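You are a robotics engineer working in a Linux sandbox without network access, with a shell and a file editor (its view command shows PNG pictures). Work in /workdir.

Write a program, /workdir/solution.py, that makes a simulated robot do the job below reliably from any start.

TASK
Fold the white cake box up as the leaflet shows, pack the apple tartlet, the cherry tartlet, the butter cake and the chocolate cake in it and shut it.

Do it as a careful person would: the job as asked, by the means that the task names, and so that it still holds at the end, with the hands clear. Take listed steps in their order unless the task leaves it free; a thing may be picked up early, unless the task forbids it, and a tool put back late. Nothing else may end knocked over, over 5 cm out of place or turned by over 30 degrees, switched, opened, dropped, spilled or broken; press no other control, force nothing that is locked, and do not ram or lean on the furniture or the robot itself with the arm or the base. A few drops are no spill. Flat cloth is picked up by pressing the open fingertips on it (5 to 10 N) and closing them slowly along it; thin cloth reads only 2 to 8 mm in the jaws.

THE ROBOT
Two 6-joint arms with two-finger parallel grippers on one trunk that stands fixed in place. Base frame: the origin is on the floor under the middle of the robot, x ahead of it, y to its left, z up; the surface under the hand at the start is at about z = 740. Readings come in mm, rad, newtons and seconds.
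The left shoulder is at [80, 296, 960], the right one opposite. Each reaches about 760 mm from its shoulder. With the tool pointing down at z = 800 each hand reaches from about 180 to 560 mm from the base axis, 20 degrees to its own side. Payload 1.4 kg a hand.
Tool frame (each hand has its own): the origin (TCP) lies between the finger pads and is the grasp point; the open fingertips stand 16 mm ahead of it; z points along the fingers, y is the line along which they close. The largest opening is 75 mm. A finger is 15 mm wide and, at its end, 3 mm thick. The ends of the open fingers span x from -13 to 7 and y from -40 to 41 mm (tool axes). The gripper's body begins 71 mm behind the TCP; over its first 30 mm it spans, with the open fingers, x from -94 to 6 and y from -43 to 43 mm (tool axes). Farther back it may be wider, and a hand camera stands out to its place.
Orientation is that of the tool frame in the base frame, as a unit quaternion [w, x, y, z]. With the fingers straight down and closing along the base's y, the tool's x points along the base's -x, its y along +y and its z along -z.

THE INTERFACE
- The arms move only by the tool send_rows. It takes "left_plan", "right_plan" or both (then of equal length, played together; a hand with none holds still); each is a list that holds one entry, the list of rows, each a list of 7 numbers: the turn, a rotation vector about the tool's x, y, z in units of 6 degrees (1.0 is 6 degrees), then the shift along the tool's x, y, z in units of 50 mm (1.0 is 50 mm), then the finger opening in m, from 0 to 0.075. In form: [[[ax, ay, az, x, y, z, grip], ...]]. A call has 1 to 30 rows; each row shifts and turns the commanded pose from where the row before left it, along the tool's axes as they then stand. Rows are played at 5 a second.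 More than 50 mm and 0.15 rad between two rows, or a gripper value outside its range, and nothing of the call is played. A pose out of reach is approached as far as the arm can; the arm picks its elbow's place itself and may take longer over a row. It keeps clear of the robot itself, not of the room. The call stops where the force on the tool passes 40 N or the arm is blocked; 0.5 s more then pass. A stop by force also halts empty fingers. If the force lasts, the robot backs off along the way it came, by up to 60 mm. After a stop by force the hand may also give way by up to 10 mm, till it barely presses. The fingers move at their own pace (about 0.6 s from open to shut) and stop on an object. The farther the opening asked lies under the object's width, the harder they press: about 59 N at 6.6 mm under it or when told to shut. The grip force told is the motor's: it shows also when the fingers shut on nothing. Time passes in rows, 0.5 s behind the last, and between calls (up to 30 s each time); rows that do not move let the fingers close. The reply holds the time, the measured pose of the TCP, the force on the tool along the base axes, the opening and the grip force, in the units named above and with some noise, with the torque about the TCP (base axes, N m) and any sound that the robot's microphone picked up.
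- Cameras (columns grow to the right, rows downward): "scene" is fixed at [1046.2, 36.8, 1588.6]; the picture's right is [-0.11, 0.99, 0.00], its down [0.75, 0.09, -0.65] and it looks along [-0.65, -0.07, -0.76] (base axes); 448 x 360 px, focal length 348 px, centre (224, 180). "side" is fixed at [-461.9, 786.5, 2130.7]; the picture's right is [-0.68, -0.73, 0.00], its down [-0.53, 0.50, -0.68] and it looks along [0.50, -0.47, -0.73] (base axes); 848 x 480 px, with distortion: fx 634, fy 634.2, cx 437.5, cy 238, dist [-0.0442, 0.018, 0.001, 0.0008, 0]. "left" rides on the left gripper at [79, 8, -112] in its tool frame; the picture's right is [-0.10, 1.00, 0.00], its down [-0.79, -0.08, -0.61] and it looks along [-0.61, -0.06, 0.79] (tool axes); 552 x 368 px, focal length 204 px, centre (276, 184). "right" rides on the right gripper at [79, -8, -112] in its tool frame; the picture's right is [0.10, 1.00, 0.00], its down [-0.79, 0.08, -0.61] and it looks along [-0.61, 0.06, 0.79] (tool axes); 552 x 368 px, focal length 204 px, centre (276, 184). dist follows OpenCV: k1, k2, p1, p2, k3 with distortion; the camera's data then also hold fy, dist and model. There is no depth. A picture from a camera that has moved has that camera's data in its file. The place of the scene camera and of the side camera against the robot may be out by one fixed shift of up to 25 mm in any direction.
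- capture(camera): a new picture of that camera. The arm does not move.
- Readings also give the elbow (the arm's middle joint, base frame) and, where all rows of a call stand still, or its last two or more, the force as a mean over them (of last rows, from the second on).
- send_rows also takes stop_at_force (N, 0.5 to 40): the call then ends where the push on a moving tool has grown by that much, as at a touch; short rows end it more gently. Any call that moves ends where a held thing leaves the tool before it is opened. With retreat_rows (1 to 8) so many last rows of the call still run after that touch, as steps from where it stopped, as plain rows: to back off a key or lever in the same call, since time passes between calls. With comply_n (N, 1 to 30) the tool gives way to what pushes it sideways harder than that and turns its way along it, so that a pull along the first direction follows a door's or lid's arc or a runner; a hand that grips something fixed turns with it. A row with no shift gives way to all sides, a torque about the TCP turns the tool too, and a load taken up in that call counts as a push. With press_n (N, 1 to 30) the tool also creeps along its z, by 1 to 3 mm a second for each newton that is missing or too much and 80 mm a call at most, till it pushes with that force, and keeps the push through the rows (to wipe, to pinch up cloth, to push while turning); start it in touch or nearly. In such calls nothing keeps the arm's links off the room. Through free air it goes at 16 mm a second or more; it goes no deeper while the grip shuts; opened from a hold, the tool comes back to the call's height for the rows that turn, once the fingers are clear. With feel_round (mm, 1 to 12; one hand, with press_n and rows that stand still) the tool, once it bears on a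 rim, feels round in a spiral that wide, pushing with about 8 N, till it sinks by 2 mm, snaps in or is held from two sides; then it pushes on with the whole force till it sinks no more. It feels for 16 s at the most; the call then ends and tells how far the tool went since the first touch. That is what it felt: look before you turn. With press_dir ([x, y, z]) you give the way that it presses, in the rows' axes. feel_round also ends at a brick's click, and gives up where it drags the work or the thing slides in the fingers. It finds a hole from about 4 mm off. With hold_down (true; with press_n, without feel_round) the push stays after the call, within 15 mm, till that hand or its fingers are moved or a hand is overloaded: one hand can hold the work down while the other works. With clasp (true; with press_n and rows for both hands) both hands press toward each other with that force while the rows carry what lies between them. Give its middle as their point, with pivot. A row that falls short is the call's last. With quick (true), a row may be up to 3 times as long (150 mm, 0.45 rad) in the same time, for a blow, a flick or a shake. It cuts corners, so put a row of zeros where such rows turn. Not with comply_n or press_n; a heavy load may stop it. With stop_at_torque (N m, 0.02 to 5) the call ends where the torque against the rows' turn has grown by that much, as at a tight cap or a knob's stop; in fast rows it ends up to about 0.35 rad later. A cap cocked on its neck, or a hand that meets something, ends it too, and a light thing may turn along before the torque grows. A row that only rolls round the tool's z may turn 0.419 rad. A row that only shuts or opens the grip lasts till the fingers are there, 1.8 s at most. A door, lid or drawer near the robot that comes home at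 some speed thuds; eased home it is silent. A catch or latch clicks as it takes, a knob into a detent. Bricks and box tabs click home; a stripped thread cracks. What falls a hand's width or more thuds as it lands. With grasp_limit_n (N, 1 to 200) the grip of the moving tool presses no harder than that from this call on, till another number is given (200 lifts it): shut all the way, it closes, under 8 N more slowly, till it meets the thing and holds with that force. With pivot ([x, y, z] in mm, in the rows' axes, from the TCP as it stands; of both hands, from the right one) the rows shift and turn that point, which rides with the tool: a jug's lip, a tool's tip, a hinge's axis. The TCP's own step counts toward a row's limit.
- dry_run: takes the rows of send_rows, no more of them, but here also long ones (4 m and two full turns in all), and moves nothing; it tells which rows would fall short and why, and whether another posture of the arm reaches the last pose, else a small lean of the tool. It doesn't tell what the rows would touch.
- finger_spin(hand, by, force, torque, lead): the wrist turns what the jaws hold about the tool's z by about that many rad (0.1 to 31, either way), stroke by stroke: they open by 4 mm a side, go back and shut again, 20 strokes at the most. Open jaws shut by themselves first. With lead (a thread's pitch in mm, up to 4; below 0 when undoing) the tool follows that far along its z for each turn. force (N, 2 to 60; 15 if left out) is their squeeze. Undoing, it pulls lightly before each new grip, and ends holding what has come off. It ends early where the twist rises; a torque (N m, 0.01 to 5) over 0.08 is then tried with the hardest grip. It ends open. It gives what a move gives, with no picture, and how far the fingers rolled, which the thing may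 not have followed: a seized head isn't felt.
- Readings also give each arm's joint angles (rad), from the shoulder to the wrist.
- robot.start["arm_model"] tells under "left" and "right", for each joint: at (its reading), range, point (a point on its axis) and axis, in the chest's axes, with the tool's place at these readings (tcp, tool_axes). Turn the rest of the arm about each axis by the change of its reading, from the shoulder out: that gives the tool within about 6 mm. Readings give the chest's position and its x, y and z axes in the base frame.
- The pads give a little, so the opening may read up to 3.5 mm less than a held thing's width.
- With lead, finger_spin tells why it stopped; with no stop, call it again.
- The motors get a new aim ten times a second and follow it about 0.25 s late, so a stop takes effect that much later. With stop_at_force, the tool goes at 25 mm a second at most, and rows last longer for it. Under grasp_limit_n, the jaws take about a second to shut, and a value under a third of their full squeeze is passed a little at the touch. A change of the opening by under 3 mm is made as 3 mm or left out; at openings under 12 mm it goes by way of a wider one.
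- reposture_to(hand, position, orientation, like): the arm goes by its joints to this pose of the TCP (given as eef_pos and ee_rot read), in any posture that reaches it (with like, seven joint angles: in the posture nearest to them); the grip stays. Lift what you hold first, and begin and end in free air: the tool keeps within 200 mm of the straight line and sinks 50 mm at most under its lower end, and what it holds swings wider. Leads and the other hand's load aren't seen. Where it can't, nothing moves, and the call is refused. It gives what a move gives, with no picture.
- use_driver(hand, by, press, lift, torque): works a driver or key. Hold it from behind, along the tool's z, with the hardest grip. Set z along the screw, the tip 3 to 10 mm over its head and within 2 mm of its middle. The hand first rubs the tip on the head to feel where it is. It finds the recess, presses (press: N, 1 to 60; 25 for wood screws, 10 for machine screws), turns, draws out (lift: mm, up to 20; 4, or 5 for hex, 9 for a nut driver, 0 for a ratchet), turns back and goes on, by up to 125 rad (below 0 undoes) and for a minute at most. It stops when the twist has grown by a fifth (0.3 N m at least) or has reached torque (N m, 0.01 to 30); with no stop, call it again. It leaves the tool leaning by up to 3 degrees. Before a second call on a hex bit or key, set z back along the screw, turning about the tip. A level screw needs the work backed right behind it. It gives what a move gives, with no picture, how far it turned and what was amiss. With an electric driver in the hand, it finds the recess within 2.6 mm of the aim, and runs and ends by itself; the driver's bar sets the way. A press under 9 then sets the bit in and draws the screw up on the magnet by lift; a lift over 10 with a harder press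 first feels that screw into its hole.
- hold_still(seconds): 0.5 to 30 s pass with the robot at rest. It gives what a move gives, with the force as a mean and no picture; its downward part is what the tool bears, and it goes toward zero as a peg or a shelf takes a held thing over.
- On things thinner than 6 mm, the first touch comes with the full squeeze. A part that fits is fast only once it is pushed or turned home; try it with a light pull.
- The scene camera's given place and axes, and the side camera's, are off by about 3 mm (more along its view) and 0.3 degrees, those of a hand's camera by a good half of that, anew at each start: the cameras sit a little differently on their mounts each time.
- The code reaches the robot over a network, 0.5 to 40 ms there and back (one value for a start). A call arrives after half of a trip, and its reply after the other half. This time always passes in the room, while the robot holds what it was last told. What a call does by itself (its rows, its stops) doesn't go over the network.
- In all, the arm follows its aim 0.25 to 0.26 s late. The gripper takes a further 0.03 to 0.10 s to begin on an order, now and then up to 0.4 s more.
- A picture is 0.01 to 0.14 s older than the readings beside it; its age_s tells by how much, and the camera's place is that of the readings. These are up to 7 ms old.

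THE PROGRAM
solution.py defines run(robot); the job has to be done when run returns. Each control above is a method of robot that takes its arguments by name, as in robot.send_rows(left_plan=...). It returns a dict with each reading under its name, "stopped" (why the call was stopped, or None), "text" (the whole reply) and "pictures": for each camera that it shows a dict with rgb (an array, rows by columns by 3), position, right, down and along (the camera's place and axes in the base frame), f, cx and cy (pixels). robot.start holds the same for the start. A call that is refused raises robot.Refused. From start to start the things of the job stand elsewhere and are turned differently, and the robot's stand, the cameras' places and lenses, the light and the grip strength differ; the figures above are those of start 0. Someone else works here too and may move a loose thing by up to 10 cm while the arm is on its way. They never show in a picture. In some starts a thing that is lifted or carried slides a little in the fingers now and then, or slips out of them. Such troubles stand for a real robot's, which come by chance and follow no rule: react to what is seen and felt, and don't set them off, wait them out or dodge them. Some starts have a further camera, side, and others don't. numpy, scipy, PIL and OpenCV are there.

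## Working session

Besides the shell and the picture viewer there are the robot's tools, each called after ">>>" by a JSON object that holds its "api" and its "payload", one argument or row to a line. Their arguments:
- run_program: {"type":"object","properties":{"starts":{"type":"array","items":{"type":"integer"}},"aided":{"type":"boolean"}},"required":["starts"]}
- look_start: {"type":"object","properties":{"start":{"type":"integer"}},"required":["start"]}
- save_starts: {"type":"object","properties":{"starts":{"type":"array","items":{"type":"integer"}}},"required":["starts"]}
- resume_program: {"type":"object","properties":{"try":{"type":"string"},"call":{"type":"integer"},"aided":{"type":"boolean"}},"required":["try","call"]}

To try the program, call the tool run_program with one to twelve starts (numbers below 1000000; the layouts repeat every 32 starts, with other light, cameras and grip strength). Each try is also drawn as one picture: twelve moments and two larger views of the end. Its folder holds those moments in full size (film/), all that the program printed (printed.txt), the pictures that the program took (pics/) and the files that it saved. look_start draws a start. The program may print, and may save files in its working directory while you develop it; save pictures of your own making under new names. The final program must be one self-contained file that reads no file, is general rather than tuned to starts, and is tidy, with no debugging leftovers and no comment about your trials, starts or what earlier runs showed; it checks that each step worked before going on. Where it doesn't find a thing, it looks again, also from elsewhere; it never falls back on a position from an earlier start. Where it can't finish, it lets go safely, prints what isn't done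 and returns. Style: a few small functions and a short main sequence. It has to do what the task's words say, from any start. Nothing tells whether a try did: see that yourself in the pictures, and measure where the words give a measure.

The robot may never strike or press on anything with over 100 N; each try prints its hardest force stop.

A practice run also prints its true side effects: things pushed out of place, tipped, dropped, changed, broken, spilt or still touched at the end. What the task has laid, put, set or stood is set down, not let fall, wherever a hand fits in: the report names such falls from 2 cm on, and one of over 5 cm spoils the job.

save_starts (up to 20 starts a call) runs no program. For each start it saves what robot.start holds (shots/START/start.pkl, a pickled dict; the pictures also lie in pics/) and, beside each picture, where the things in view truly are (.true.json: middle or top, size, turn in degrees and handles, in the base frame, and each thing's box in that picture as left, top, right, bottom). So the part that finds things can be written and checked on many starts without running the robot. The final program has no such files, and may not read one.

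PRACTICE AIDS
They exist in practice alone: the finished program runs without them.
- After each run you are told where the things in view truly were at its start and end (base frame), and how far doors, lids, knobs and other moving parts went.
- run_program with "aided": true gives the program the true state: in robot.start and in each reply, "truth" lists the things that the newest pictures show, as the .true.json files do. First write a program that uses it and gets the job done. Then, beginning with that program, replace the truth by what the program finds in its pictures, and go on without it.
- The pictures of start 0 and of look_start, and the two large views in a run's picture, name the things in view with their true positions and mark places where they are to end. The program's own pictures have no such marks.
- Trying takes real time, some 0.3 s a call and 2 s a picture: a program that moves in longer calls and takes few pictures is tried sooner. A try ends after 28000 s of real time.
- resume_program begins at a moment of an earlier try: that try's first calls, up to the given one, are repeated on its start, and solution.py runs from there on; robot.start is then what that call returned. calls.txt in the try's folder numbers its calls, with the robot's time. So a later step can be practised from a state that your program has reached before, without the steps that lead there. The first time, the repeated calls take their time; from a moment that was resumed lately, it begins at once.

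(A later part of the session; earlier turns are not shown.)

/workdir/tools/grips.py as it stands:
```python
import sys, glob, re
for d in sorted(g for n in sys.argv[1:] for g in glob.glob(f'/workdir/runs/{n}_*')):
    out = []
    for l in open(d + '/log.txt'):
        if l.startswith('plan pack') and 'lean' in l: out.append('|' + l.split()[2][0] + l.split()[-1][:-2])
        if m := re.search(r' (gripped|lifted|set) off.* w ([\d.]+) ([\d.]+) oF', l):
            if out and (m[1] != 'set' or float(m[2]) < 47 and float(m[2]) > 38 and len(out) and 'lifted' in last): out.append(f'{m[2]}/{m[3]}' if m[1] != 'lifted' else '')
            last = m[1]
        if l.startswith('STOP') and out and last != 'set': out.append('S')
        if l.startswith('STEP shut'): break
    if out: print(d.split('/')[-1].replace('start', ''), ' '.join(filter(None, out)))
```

```bash
cd /workdir; tools/R 073 | cut -c1-520; python3 tools/grips.py 073 | cut -c1-160
```

```text
1257 steps 21 moves 8 stops 0 short 0 [065 bend right side: only 57.4] [098 bend right side: only 12.0] [129 bend right side: only 46.3] [298 tuck left back ear: only 61.9] | 
1602 steps 22 moves 5 stops 1 short 0 [026 pry right side: only 4.9] [096 bend right side: the right side is not to be seen] [308 close_front tabs: an arm was stopped] [337 close_front tabs: the inner wall does not go down] [437 pry right wing: only 4.7] | 
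1648 steps 20 moves 5 stops 0 short 0 [120 tuck right front ear: only 61.9] [159 tuck right back ear: only 61.9] [493 pack cakes: an arm was stopped] | 
1681 steps 21 moves 6 stops 0 short 0 [024 pry right side: only -0.5] [047 pry right side: only -1.2] [198 tuck right back ear: only 61.9] [539 pack cakes: the box is not as expected] | 
1715 steps 17 moves 6 stops 0 short 0  | 
1748 steps 10 moves 2 stops 0 short 2 [174 tuck left back ear: the box is not as expected] [258 close_front tabs: an arm was stopped] [258 close_front tabs: the box is not to be seen] [258 close_front tabs: the box is not to be seen] [258 close_front tabs: the box is not to be seen] [258 close_front tabs: the box is not to be seen] [258 close_front tabs: the box is not to be seen] [258 close_front tabs: the box is not to be seen] | Not done: close front tabs .. Not done: shut lid
1782 steps 20 moves 14 stops 0 short 0 [139 tuck right front ear: no way to fold the right front ear] [222 tuck right front ear: only 61.9] [261 tuck right back ear: only 61.9] | 
1816 steps 19 moves 6 stops 0 short 0 [285 pry right wing: only 2.4] [315 pry right wing: only 3.0] | 
1849 steps 20 moves 6 stops 0 short 0 [111 tuck right front ear: only 62.3] [172 tuck left front ear: only 62.0] [210 tuck left back ear: only 61.9] | 
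1882 steps 18 moves 5 stops 0 short 0 [160 tuck left front ear: missed the left front ear] | 
1916 steps 19 moves 6 stops 0 short 1 [137 tuck right back ear: the box is not as expected] [179 tuck left front ear: only 61.9] [217 tuck left back ear: only 61.9] | 
1951 steps 18 moves 6 stops 0 short 0 [454 pack cakes: the box is not as expected] | 
073_1257 |l0 41.4/7.1 42.2/7.5 |l10 45.2/3.9 45.2/3.5 |r20 44.1/4.7 44.1/4.5 |r20 44.1/4.0 44.1/4.6
073_1602 |l0 45.0/4.0 45.0/3.8 |l10 46.8/2.7 46.8/3.1 |r20 45.0/3.7 45.0/3.7 |r20 43.9/4.2 43.9/4.5
073_1648 |l0 45.2/4.7 45.2/5.0 |l10 48.4/1.3 S |l20 44.2/6.2 44.2/6.5 |r20 44.7/4.0 44.7/3.6 |r10 44.8/4.3 44.8/4.0
073_1681 |l0 46.2/4.0 46.2/3.0 |l0 45.1/4.7 45.1/3.9 |l20 45.1/4.2 45.1/4.1 |r42 43.8/4.6 43.8/4.3 |r20 43.8/4.0 43.8/4.0
073_1715 |l0 47.3/3.1 |l20 45.2/4.7 45.2/5.0 |r10 46.1/2.1 46.1/2.1 |r20 44.7/3.2 44.7/3.5
073_1782 |l0 46.4/2.2 46.4/2.7 |l20 44.8/3.1 44.8/2.9 |r10 44.8/3.7 44.6/3.6 |r20 44.8/3.3 44.8/3.2
073_1816 |l0 44.9/3.0 44.9/3.5 |l10 46.2/2.1 46.2/1.5 |r20 44.7/2.9 44.7/3.2 |r10 44.4/2.8 44.4/3.3
073_1849 |l0 45.3/3.6 45.3/3.9 |l20 44.9/5.0 44.9/4.9 |r20 44.9/2.6 44.7/2.8 |r10 43.8/2.5 43.8/3.3
073_1882 |l0 47.8/2.4 44.0/4.9 |l10 46.4/2.9 46.4/2.8 |r20 44.8/3.3 44.8/3.2 |r20 43.5/5.3 43.5/5.5
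073_1916 |l0 46.7/3.3 46.7/1.5 |l20 44.8/4.0 44.8/3.7 |r20 44.8/2.7 44.8/2.8 |r20 39.7/12.0 39.7/6.2
073_1951 |l0 46.4/3.0 46.4/2.6 |l20 45.2/4.3 45.2/3.7 |l20 45.2/3.8 45.2/3.3 |r20 44.8/3.0 44.8/3.0 |r10 44.8/2.8 44.8/3.6
```

```bash
cd /workdir; cp -r src dev/src_ctx19a; wc -l src/*.py; tools/R 073 | head -80
```

```text
   128 src/a_geo.py
    74 src/b_box.py
   164 src/c_arm.py
   179 src/d_vis.py
   111 src/dbg.py
   244 src/e_rig.py
   110 src/f_find.py
   254 src/g_plan.py
   291 src/h_fold.py
    98 src/i_pack.py
   142 src/j_shut.py
    61 src/k_main.py
  1856 total
1257 steps 21 moves 8 stops 0 short 0 [065 bend right side: only 57.4] [098 bend right side: only 12.0] [129 bend right side: only 46.3] [298 tuck left back ear: only 61.9] | 
1602 steps 22 moves 5 stops 1 short 0 [026 pry right side: only 4.9] [096 bend right side: the right side is not to be seen] [308 close_front tabs: an arm was stopped] [337 close_front tabs: the inner wall does not go down] [437 pry right wing: only 4.7] | 
1648 steps 20 moves 5 stops 0 short 0 [120 tuck right front ear: only 61.9] [159 tuck right back ear: only 61.9] [493 pack cakes: an arm was stopped] | 
1681 steps 21 moves 6 stops 0 short 0 [024 pry right side: only -0.5] [047 pry right side: only -1.2] [198 tuck right back ear: only 61.9] [539 pack cakes: the box is not as expected] | 
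1715 steps 17 moves 6 stops 0 short 0  | 
1748 steps 10 moves 2 stops 0 short 2 [174 tuck left back ear: the box is not as expected] [258 close_front tabs: an arm was stopped] [258 close_front tabs: the box is not to be seen] [258 close_front tabs: the box is not to be seen] [258 close_front tabs: the box is not to be seen] [258 close_front tabs: the box is not to be seen] [258 close_front tabs: the box is not to be seen] [258 close_front tabs: the box is not to be seen] | Not done: close front tabs .. Not done: shut lid
1782 steps 20 moves 14 stops 0 short 0 [139 tuck right front ear: no way to fold the right front ear] [222 tuck right front ear: only 61.9] [261 tuck right back ear: only 61.9] | 
1816 steps 19 moves 6 stops 0 short 0 [285 pry right wing: only 2.4] [315 pry right wing: only 3.0] | 
1849 steps 20 moves 6 stops 0 short 0 [111 tuck right front ear: only 62.3] [172 tuck left front ear: only 62.0] [210 tuck left back ear: only 61.9] | 
1882 steps 18 moves 5 stops 0 short 0 [160 tuck left front ear: missed the left front ear] | 
1916 steps 19 moves 6 stops 0 short 1 [137 tuck right back ear: the box is not as expected] [179 tuck left front ear: only 61.9] [217 tuck left back ear: only 61.9] | 
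1951 steps 18 moves 6 stops 0 short 0 [454 pack cakes: the box is not as expected] | 
```

```bash
cd /workdir; cat src/h_fold.py
```

```text
# For sides and wings: the points of the edge to take, where to hold for prying and for bending, and places that suit.
FLAPS = {'side': ([(134, y) for y in (0, 30, -30, 55, -55)], [(103, y) for y in (0, -35, 35)],
                  list(itertools.product((-15, -40), (0, -45, 45))), [(400, 0, -90)]),
         'wing': ([(121.5, y) for y in (190, 176, 210)], [(99, 190), (99, 165)],
                  list(itertools.product((-15, -45), (135, 170, 205))), [(345, 0, -90)])}


CHILDREN = {side: [name for name in PANELS if PANELS[name][0] == side] for side in SIDES}


def rubbing(rig, panel, states, roll):
    """Ways for the inner face of one finger to take a point of a panel's edge along through the states."""
    hand, kind = panel.split()
    width, out = 45, np.cross(Z, PANELS[panel][2])
    frames = [panel_poses(np.eye(4), {**rig.angles, **angles})[panel] for angles in states]
    picks = np.unique(np.linspace(0, len(states) - 1, 2 + len(states) // 15).astype(int))
    scenes = {k: rig.scene([panel] if roll > 10 else PANELS, **states[k]) for k in picks}
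    finger = unit(Z + np.tan(np.radians(roll)) * out)
    along = np.array([F[:3, :3] @ out for F in frames])
    past = np.cross(finger, along) @ PANELS[panel][2]
    inward, pushes = -np.where(past[:, None] > 0, along, finger), 5 * np.cross(PANELS[panel][2], along) if roll > 10 else -7 * along
    for (cost, (x, y)), lean, flip in itertools.product(enumerate(FLAPS[kind][0]), (0, -15, 15, -30, 30, -42, 42), (1, -1)):
        R = facing(np.tan(np.radians(roll)) * Z - out, -Z, lean, flip)
        arc = np.array([apply(F, [SIGN[hand] * x, y, -SKIN]) for F in frames])
        first = min((arc[0, 2] - 5 * abs(R[2, 0])) / finger[2], 12)
        overlap = np.interp(np.maximum.accumulate(past), (0, 0.4), (first, 12 - 5 * abs(R[2, 0])))
        tips = arc + overlap[:, None] * inward
        foot, *path = (tool_at(tip, R, TIP - flip * width / 2 * Y) for tip in [[*(tips[0] + 13 * out)[:2], 5 * abs(R[2, 0])], *tips])
        stations = [(pose(14 * out + 30 * Z) @ path[0], 0, NO_PUSH), (foot, 0, -5 * Z)] + [(path[k], k, pushes[k]) for k in scenes]
        for arm in rig.arms * (rig.inland(apply(rig.box, tips[0] + 13 * out)) > 0):
            yield arm, abs(lean) / 4 + cost, [(rig.box @ T, width, scenes[k], rig.box[:3, :3] @ push) for T, k, push in stations], foot, path, out, along


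def engage(rig, option, force, down):
    """Feel for the table beside the panel's edge, and bring the fingertip against the edge. Returns its path, set to the table's height as felt."""
    arm, _, stations, foot, path, out, _ = option
    rig.travel(arm, *stations[0][:2])
    rig.look(arm)
    steer(rig, arm, [(pose(up * Z) @ foot, -press * Z) for up, press in ((18, 0), (9, 0), (4, 0), (1, 1), (0, 3), (0, 5), (0, 5))])
    felt = apply(arm.true(), TIP)[2] - apply(arm.true(arm.aim), TIP)[2]; log('   felt', felt)
    path = [pose(felt * Z) @ T for T in path]
    steer(rig, arm, [(pose(off * out) @ path[0], -inward * out - down * Z) for off, inward in (
        (12, 0), (11, 0), (7, 1), (3, 1.5), *((0, inward) for inward in np.linspace(1.5, force, 4)))]); peek(rig, 'edge', arm)
    return path


def pry(rig, panel):
    """Hold a panel down and tip the rest of the blank up by the opposite edge, so that the panel stays a little raised."""
    hand, kind = panel.split()
    s, other, (edge, spots, _, wishes) = SIGN[hand], f'{OPPOSITE[hand]} {kind}', FLAPS[kind]
    spots, raised, force = [(s * x, y) for x, y in spots], rig.angles.get(other, 0), 7 + 2 * (rig.tries % 2)
    if raised > 60:
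        return tip_up(rig, panel, 'roll', -s, [other], [(x - 16, y) for x, y in edge], spots, wishes)
    states = [{'roll': -s * by, panel: by} for by in np.r_[0:6:0.75, 6:43:2]]
    option = held_down(rig, 'pry up the ' + panel, lambda: rubbing(rig, other, states, 8), spots, 26, wishes, states, Y)
    arm, *_, out, along = option
    path = engage(rig, option, force, 3)
    steer(rig, arm, list(zip(path, 1.2 * np.cross(PANELS[panel][2], -along) - force * along))); peek(rig, 'top', arm)
    down = path[:12:-1]
    steer(rig, arm, [(T, -press * out) for T, press in zip(down, np.linspace(force - 1, 2, len(down)))]
          + [(pose(off * out + up * Z) @ path[12], NO_PUSH) for off, up in ((0, -2), (4, -2), (10, -2), (20, -2), (20, 10))])
    let_go(rig); peek(rig, 'pried', arm)
    rig.expect({panel: 5, other: raised} if raised else {panel: 5}, 5)
    inspect(rig, panel)


def bend(rig, panel):
    """Push a raised panel over with a fingertip, well past upright, and let its crease set there."""
    hand, kind = panel.split()
    (_, _, spots, wishes), now, top, force = FLAPS[kind], rig.angles[panel], 156, 4.3
    bends = np.r_[np.arange(now, 40, 2.5), np.arange(top, max(40, now), -4)[::-1]]
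    option = held_down(rig, 'bend the ' + panel, lambda: rubbing(rig, panel, [{panel: a} for a in bends], 25), [(SIGN[hand] * x, y) for x, y in spots], 26, wishes, crease=Y)
    arm, *_, out, along = option
    normal = np.cross(PANELS[panel][2], along)
    ways = normal * np.interp(bends, (65, 90), (1, 1.33))[:, None] - along * np.interp(bends, (9, 65), (1.5, 0))[:, None]
    taut = np.interp(bends, (now, 1 + abs(now) / KEEPS), (np.interp(now, (15, 40), (1, 0.2)), 1))
    path = engage(rig, option, np.interp(now, (10, 30, 50), (5.5, 2.5, 1)), np.interp(now, (8, 14), (2, 0)))
    cuts = np.unique(np.r_[0, np.searchsorted(bends, (60, 90, 115, 133)), len(bends)])
    for start, end in zip(cuts, cuts[1:]):
        # At the end a side's ears come up against the flat walls. That takes more force, but too much would bend them outward.
        jammed = kind == 'side' and end == len(bends)
        force = 6.4 if jammed else force
        for k in (start, end - 1, end - 1):
            steer(rig, arm, list(zip(path[k:end], force * (taut[:, None] * ways)[k:end])))
            lag = arm.lag(rig.box[:3, :3] @ normal[end - 1]); log('   at', bends[end - 1], 'force', force, 'lag', lag)
            force = max(force + 0.6 * lag, 4.3 if bends[end - 1] < 110 else 3.8)
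            if lag < 1.5 or jammed:
                break
    peek(rig, f'bent {force:.1f}', arm)
    rig.wait(6)
    rest = KEEPS * top
    back = np.flatnonzero(bends > rest - 8)[::-2]
    steer(rig, arm, [(path[k], force * ways[k] * max(0, bends[k] - rest) / (top - rest)) for k in back]
          + [(pose(off * out + up * Z) @ path[back[-1]], NO_PUSH) for off, up in ((6, 4), (12, 15), (15, 30), (15, 45))])
    let_go(rig); peek(rig, 'set', arm)
    rig.expect({panel: 85 if kind == 'side' else rest, **dict.fromkeys(CHILDREN.get(panel, ()), -6)}, 8)
    inspect(rig, panel, *CHILDREN.get(panel, ()))


def tuck(rig, ear):
    """Pinch an ear and twist it in, well past square, and let its crease set there."""
    side, s = PANELS[ear][0], SIGN[ear.split()[0]]
    upright = min(rig.angles[side], 90)
    spots = list(itertools.product((0, -60 * s), (-150, -100, -45, 0, 45, 100, 150, 200)))
    now, leans = {**rig.angles, side: min(rig.angles[side], 86)}, [a + b for a in (-90, 90) for b in (0, -10, 10, -20, 20, -30, 30)]
    ways = lambda: ((arm, cost + (156 - top) / 2, *rest) for top in (156, 151, 105)[:2 + (now[ear] < -5)] for ahead in (10, 30, 50)
                    for arm, cost, *rest in pinching(rig, ear, [(112, 102), (109, 115)], leans, sweep({**now, ear: now[ear] + ahead}, {ear: top})))
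    grasp = held_down(rig, 'fold the ' + ear, ways, spots, 14, [(390, 0, -105), (340, 0, -10)])
    arm, first, top = grasp[0], grasp[5][0][ear], grasp[5][-1][ear]
    pinch(rig, grasp)
    follow(rig, grasp, {ear: top}); peek(rig, 'bent', arm)
    rig.wait(6)
    follow(rig, grasp, {ear: max(KEEPS * top, first)})
    release(rig, arm, STRADDLE + max(0, first - KEEPS * top))
    let_go(rig); peek(rig, 'folded', arm)
    rig.expect({ear: KEEPS * top, side: upright}, 2)
    rig.look(arm, (2, 1))


def tip_up(rig, panel, tilt, sense, handles, grips, spots, wishes):
    """Hold a panel down at one of the spots and tip the box up by one of the upright handles, so that the panel stays raised."""
    tipped = lambda by: {tilt: sense * by, panel: by}
    states = sweep({**rig.angles, panel: 0}, tipped(46))
    ways = lambda: (way for handle in handles for way in pinching(rig, handle, grips, range(-50, 51, 10), states, states[0]))
    grasp = held_down(rig, 'tip the box onto the ' + panel, ways, spots, 20, wishes, states)
    arm = grasp[0]
    rig.expect({panel: 0}, 2)
    pinch(rig, grasp)
    follow(rig, grasp, tipped(46), push=3 * Z); peek(rig, 'tipped', arm)
    rig.wait(4)
    follow(rig, grasp, tipped(27), push=Z)
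    let_go(rig)
    follow(rig, grasp, {tilt: 0})
    release(rig, arm); peek(rig, 'down', arm)
    rig.expect({panel: 18}, 8)
    inspect(rig, panel)


def tip_forward(rig, front):
    tip_up(rig, front, 'pitch', 1, SIDES, [(110, y) for y in (20, 45, 58)], [(x, -108) for x in (0, -35, 35, -68, 68)], [(480, 0, -70), (420, 0, -50), (400, 0, -25)])


CHAIN = 'front', 'top', 'inner'


def rolling(state, x, R, flip):
    """The back of one finger behind the inner wall's edge, while the other opens to come down outside: pose, push, opening."""
    F, total = panel_poses(np.eye(4), state)['inner'], sum(state.values())
    roll, width = turn(X, np.interp(state['front'], (45, 90), (6, 0))), np.interp(total, (110, 145), (12, 48))
    finger = roll @ unit([0, 0.21, 1])
    inward = F[:3, 1] if np.cross(finger, F[:3, 1])[0] > 0 else -finger
    tip = apply(F, [x, -174.5 if x else -171.5, -SKIN]) + ((17 if x else 14) - 5 * abs(R[2, 0])) * inward
    force = np.interp(total, (45, 103, 115, 190, 195), (2.6, 2.2, 4.6, 5.4, 7))
    return tool_at(tip, roll @ R, TIP + flip * (width / 2 + 2) * Y), force * (F[:3, 2] + np.interp(total, (55, 85), (1, 0)) * F[:3, 1]), width


def straddling(state, x, R, flip):
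    """For a wall that has been rolled over before, one finger behind it and the other tilted up to come down on the inner wall: pose, push, opening."""
    tip, width, tilt = apply(panel_poses(np.eye(4), state)['front'], [x, -113, -SKIN]), state['width'], state['tilt']
    return tool_at(tip, turn(X, tilt) @ R, TIP - flip * width / 2 * Y), 4 * Y - np.interp(tilt, (0, 25), (8, 0)) * Z, width


def closing(rig):
    """Ways to take the front wall over the ears, and then to stand astride it on the floor."""
    now = {name: rig.angles.get(name, 0) for name in CHAIN}
    bent = lambda *least: {name: max(now[name], a) for name, a in zip(CHAIN, least)}
    if now['top'] + now['inner'] < 68:
        hand, states = rolling, sweep(now, bent(min(now['front'] + 18, 90), 7, 6), bent(90, 7, 6), bent(90, 90, 10), bent(90, 90, 25), step=3.5)
    else:
        hand, states = straddling, sweep({**now, 'tilt': 40, 'width': 75}, bent(90), {'width': 52}, {**bent(90, 90, 25), 'tilt': 0, 'width': 40}, step=3.5)
    scenes = {k: rig.scene(('floor', *CHAIN), **states[k]) for k in np.linspace(0, len(states) - 1, 7).astype(int)}
    for x, lean, flip in itertools.product((0, 45, -45), (0, -15, 15, -30, 30), (1, -1)):
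        R = facing(Y, -Z, lean, flip)
        rows = [(T, min(1, k / 5) * push, width) for k, state in enumerate(states) for T, push, width in [hand(state, x, R, flip)]]
        home = tool_at([x, -70.5, 3.5 + 5 * abs(R[2, 0])], R)
        stations = [(pose([0, -14, up]) @ rows[0][0], 0) for up in (42, 0)] + [(rows[k][0], k) for k in scenes] + [(home, len(rows) - 1)]
        for arm in rig.arms:
            yield arm, abs(lean) / 4, [(rig.box @ T, rows[k][2], scenes[k], rig.box[:3, :3] @ rows[k][1]) for T, k in stations], rows, home


def roll_over(rig):
    """Push the front wall up and the inner wall over the ears. Returns the arm, and its pose for standing astride them."""
    spots = list(itertools.product((-40, -20, 0, 20, 40), (20, 42)))
    arm, _, stations, rows, home = held_down(rig, 'roll the front wall over', lambda: closing(rig), spots, 17, [(400, -30, -35), (400, 0, -25)], crease=X)
    rig.travel(arm, *stations[0][:2])
    rig.look(arm); peek(rig, 'behind', arm)
    steer(rig, arm, [(pose([0, y, z]) @ rows[0][0], *rows[0][1:]) for y, z in ((-14, 27), (-14, 12), (-14, 0), (-10, 0), (-5, 0))] + rows); peek(rig, 'rolled', arm)
    rig.expect(dict(zip(CHAIN, (55, 50, 30))), 8)
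    return arm, home


def squeeze(rig, arm, home):
    """Slide one finger down the inner wall to the floor, and shut both fingers on the double wall."""
    height = lambda T: (inv(rig.box) @ T - home)[2, 3]
    top = height(arm.true(arm.aim))
    for force in (9, 14, 18):
        steer(rig, arm, [(pose([0, 13, up]) @ home, [0, 2, -force], 36) for up in (top, top, *np.linspace(top, 0, 12))] + [(pose(13 * Y) @ home, [0, 2, 6 - force], 36)]); peek(rig, 'down', arm)
        if height(arm.true()) < 40:
            steer(rig, arm, [(pose(max(w - 10, 0) / 2 * Y) @ home, [0, 2, -1], w) for w in (32, 28, 24, 20, 16, 12, 8, 4, 0, 0, 0)]); peek(rig, 'squeezed', arm)
        if 5 < arm.width < 11:
            let_go(rig)
            return rig.expect(dict.fromkeys(CHAIN, 90), 1)
        top = np.clip(height(arm.true()), 0, 35)
    raise Trouble('the inner wall does not go down')


def seat(rig, arm, home):
    """Grip the double wall lightly and push down, so that one finger drags the inner wall along, till both tabs have clicked."""
    force = min(24, arm.strength(arm.aim, -Z))
    for up in (8, 8, 12, 8, 12, 8):
        T = pose(up * Z) @ home
        if rig.clicks < 2:
            steer(rig, arm, [(T, NO_PUSH, 13)] * 3, grasp_limit_n=FULL)
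            steer(rig, arm, [(T, -part * force * Z, 0) for part in (0, 0, 0, 0, 0, 0, 0.2, 0.4, 0.6, 0.8, 0.9, 1, 1, 1, 0.7, 0.4, 0.2, 0, 0)], grasp_limit_n=12); peek(rig, 'seated', arm)
    steer(rig, arm, [(pose(up * Z) @ home, NO_PUSH, w) for up, w in ((8, 13), (8, 18), (10, 24), (25, 24), (40, 24), (55, 24), (68, 24))], grasp_limit_n=FULL); peek(rig, f'standing {rig.clicks}', arm)


def topping(rig, y, force, parts):
    """Ways to set the shut fingertips crosswise on top of the box, at y in its frame."""
    scene = rig.scene(parts)
    for arm, x, lean, flip in itertools.product(rig.arms, (0, 35, -35), range(-30, 31, 10), (1, -1)):
        T = tool_at([x, y, 50], turn(Y, lean) @ facing(X, -Z, 0, flip))
        able = min(force, arm.strength(arm.joints(rig.box @ T), -Z))
        yield arm, abs(lean) / 3 + abs(x) / 10 + force - able, [(rig.box @ pose(up * Z) @ T, 0, scene) for up in (55, 0)], T, able


def press_home(rig, what, y, force, parts):
    arm, _, stations, T, force = arrange(rig, f'press the {what} home', lambda least: first(rig.ranked(topping(rig, y, force, parts), least=least)), [(400, -30, -45)])
    rig.make_room(rig.other(arm))
    rig.travel(arm, *stations[0][:2])
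    rig.look(arm)
    steer(rig, arm, [(pose(up * Z) @ T, NO_PUSH) for up in (43, 31, 20, 12, 6, 2)] + [(T, -part * force * Z) for part in (0.1, 0.25, 0.45, 0.65, 0.85, 1)]); peek(rig, 'pressed', arm)
    rig.wait(6)
    steer(rig, arm, [(pose(up * Z) @ T, -part * force * Z) for up, part in ((0, 0.6), (0, 0.3), (0, 0), (15, 0), (35, 0), (55, 0))]); peek(rig, f'locked {rig.clicks}', arm)
    return arm


def close_front(rig, tabs):
    """Make the front wall double, with both its tabs clicked into their slots."""
    if rig.clicks < 2:
        arm, home = roll_over(rig)
        squeeze(rig, arm, home)
        seat(rig, arm, home)
        if rig.clicks < 2:
            survey(rig, CHAIN)
            if sum(rig.angles[name] for name in CHAIN) < 245:
                raise Trouble('the front wall has sprung open')
        else:
            rig.look(arm, (4, 2))
    rig.expect(dict.fromkeys(CHAIN, 90), 1)
    rig.look(press_home(rig, tabs, -68, 30, DOUBLE), (2, 1))
    rig.angles[tabs] = rig.clicks
    if rig.clicks >= 2:
        for name in (*DOUBLE, *SIDES):
            rig.angles[name] = 90
            rig.doubt.pop(name, None)


def braced(rig, holds, state):
    """The holds, checked also against where the other hand takes the box."""
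    scene = rig.scene(DOUBLE, **state)
    return [(arm, cost, stations + [(*stations[2][:2], scene)], *rest) for arm, cost, stations, *rest in holds]


def fold_flap(rig, flap):
    """One hand tips the box by its front wall so that the other can take the flap by one end, stand the lid up with it, and fold it.
    The wings give way to the fingers then."""
    tipped = {**rig.angles, 'pitch': 26}
    states = sweep(tipped, {'pitch': 0, 'back': 50}, {'back': 90}, {'back': 55}, {flap: 114, **dict.fromkeys(WINGS, 125)})
    ways = lambda: (way for s in (1, -1) for way in pinching(rig, flap, [(-s * 56, 285)], s * np.arange(40, 111, 10), states, tipped, 60))
    holds = lambda _: braced(rig, pinching(rig, 'front', [(x, 95, 3.5) for x in (0, 55, -55)], range(-45, 46, 15), sweep(rig.angles, tipped)), {'back': 90, 'lid': 10})
    grasp, hold = arrange(rig, 'fold the flap', lambda least: best_pair(rig, ways(), holds, least), [(390, 0, -75), (400, 0, -45), (400, 0, -15)], states)
    arm = grasp[0]
    rig.make_room(arm)
    pinch(rig, hold)
    follow(rig, hold, {'pitch': 28}, push=-1.5 * Z); peek(rig, 'tipped', hold[0])
    carried(rig, hold); log('   carried', rig.place, rig.angles['pitch'])
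    pinch(rig, grasp, look=False)
    follow(rig, grasp, {'pitch': 0, 'back': 50}, {'back': 92}, push=2, helper=hold); peek(rig, 'upright', arm)
    rig.wait(6)
    follow(rig, grasp, {'back': 55}, helper=hold)
    follow(rig, grasp, {flap: 114}, push=-1.2); peek(rig, 'bent', arm)
    rig.wait(4)
    follow(rig, grasp, {flap: 65})
    release(rig, arm); peek(rig, 'free', arm)
    carried(rig, hold)
    release(rig, hold[0])
    rig.expect({'back': 40}, 8)
    survey(rig, ['back', flap])
```

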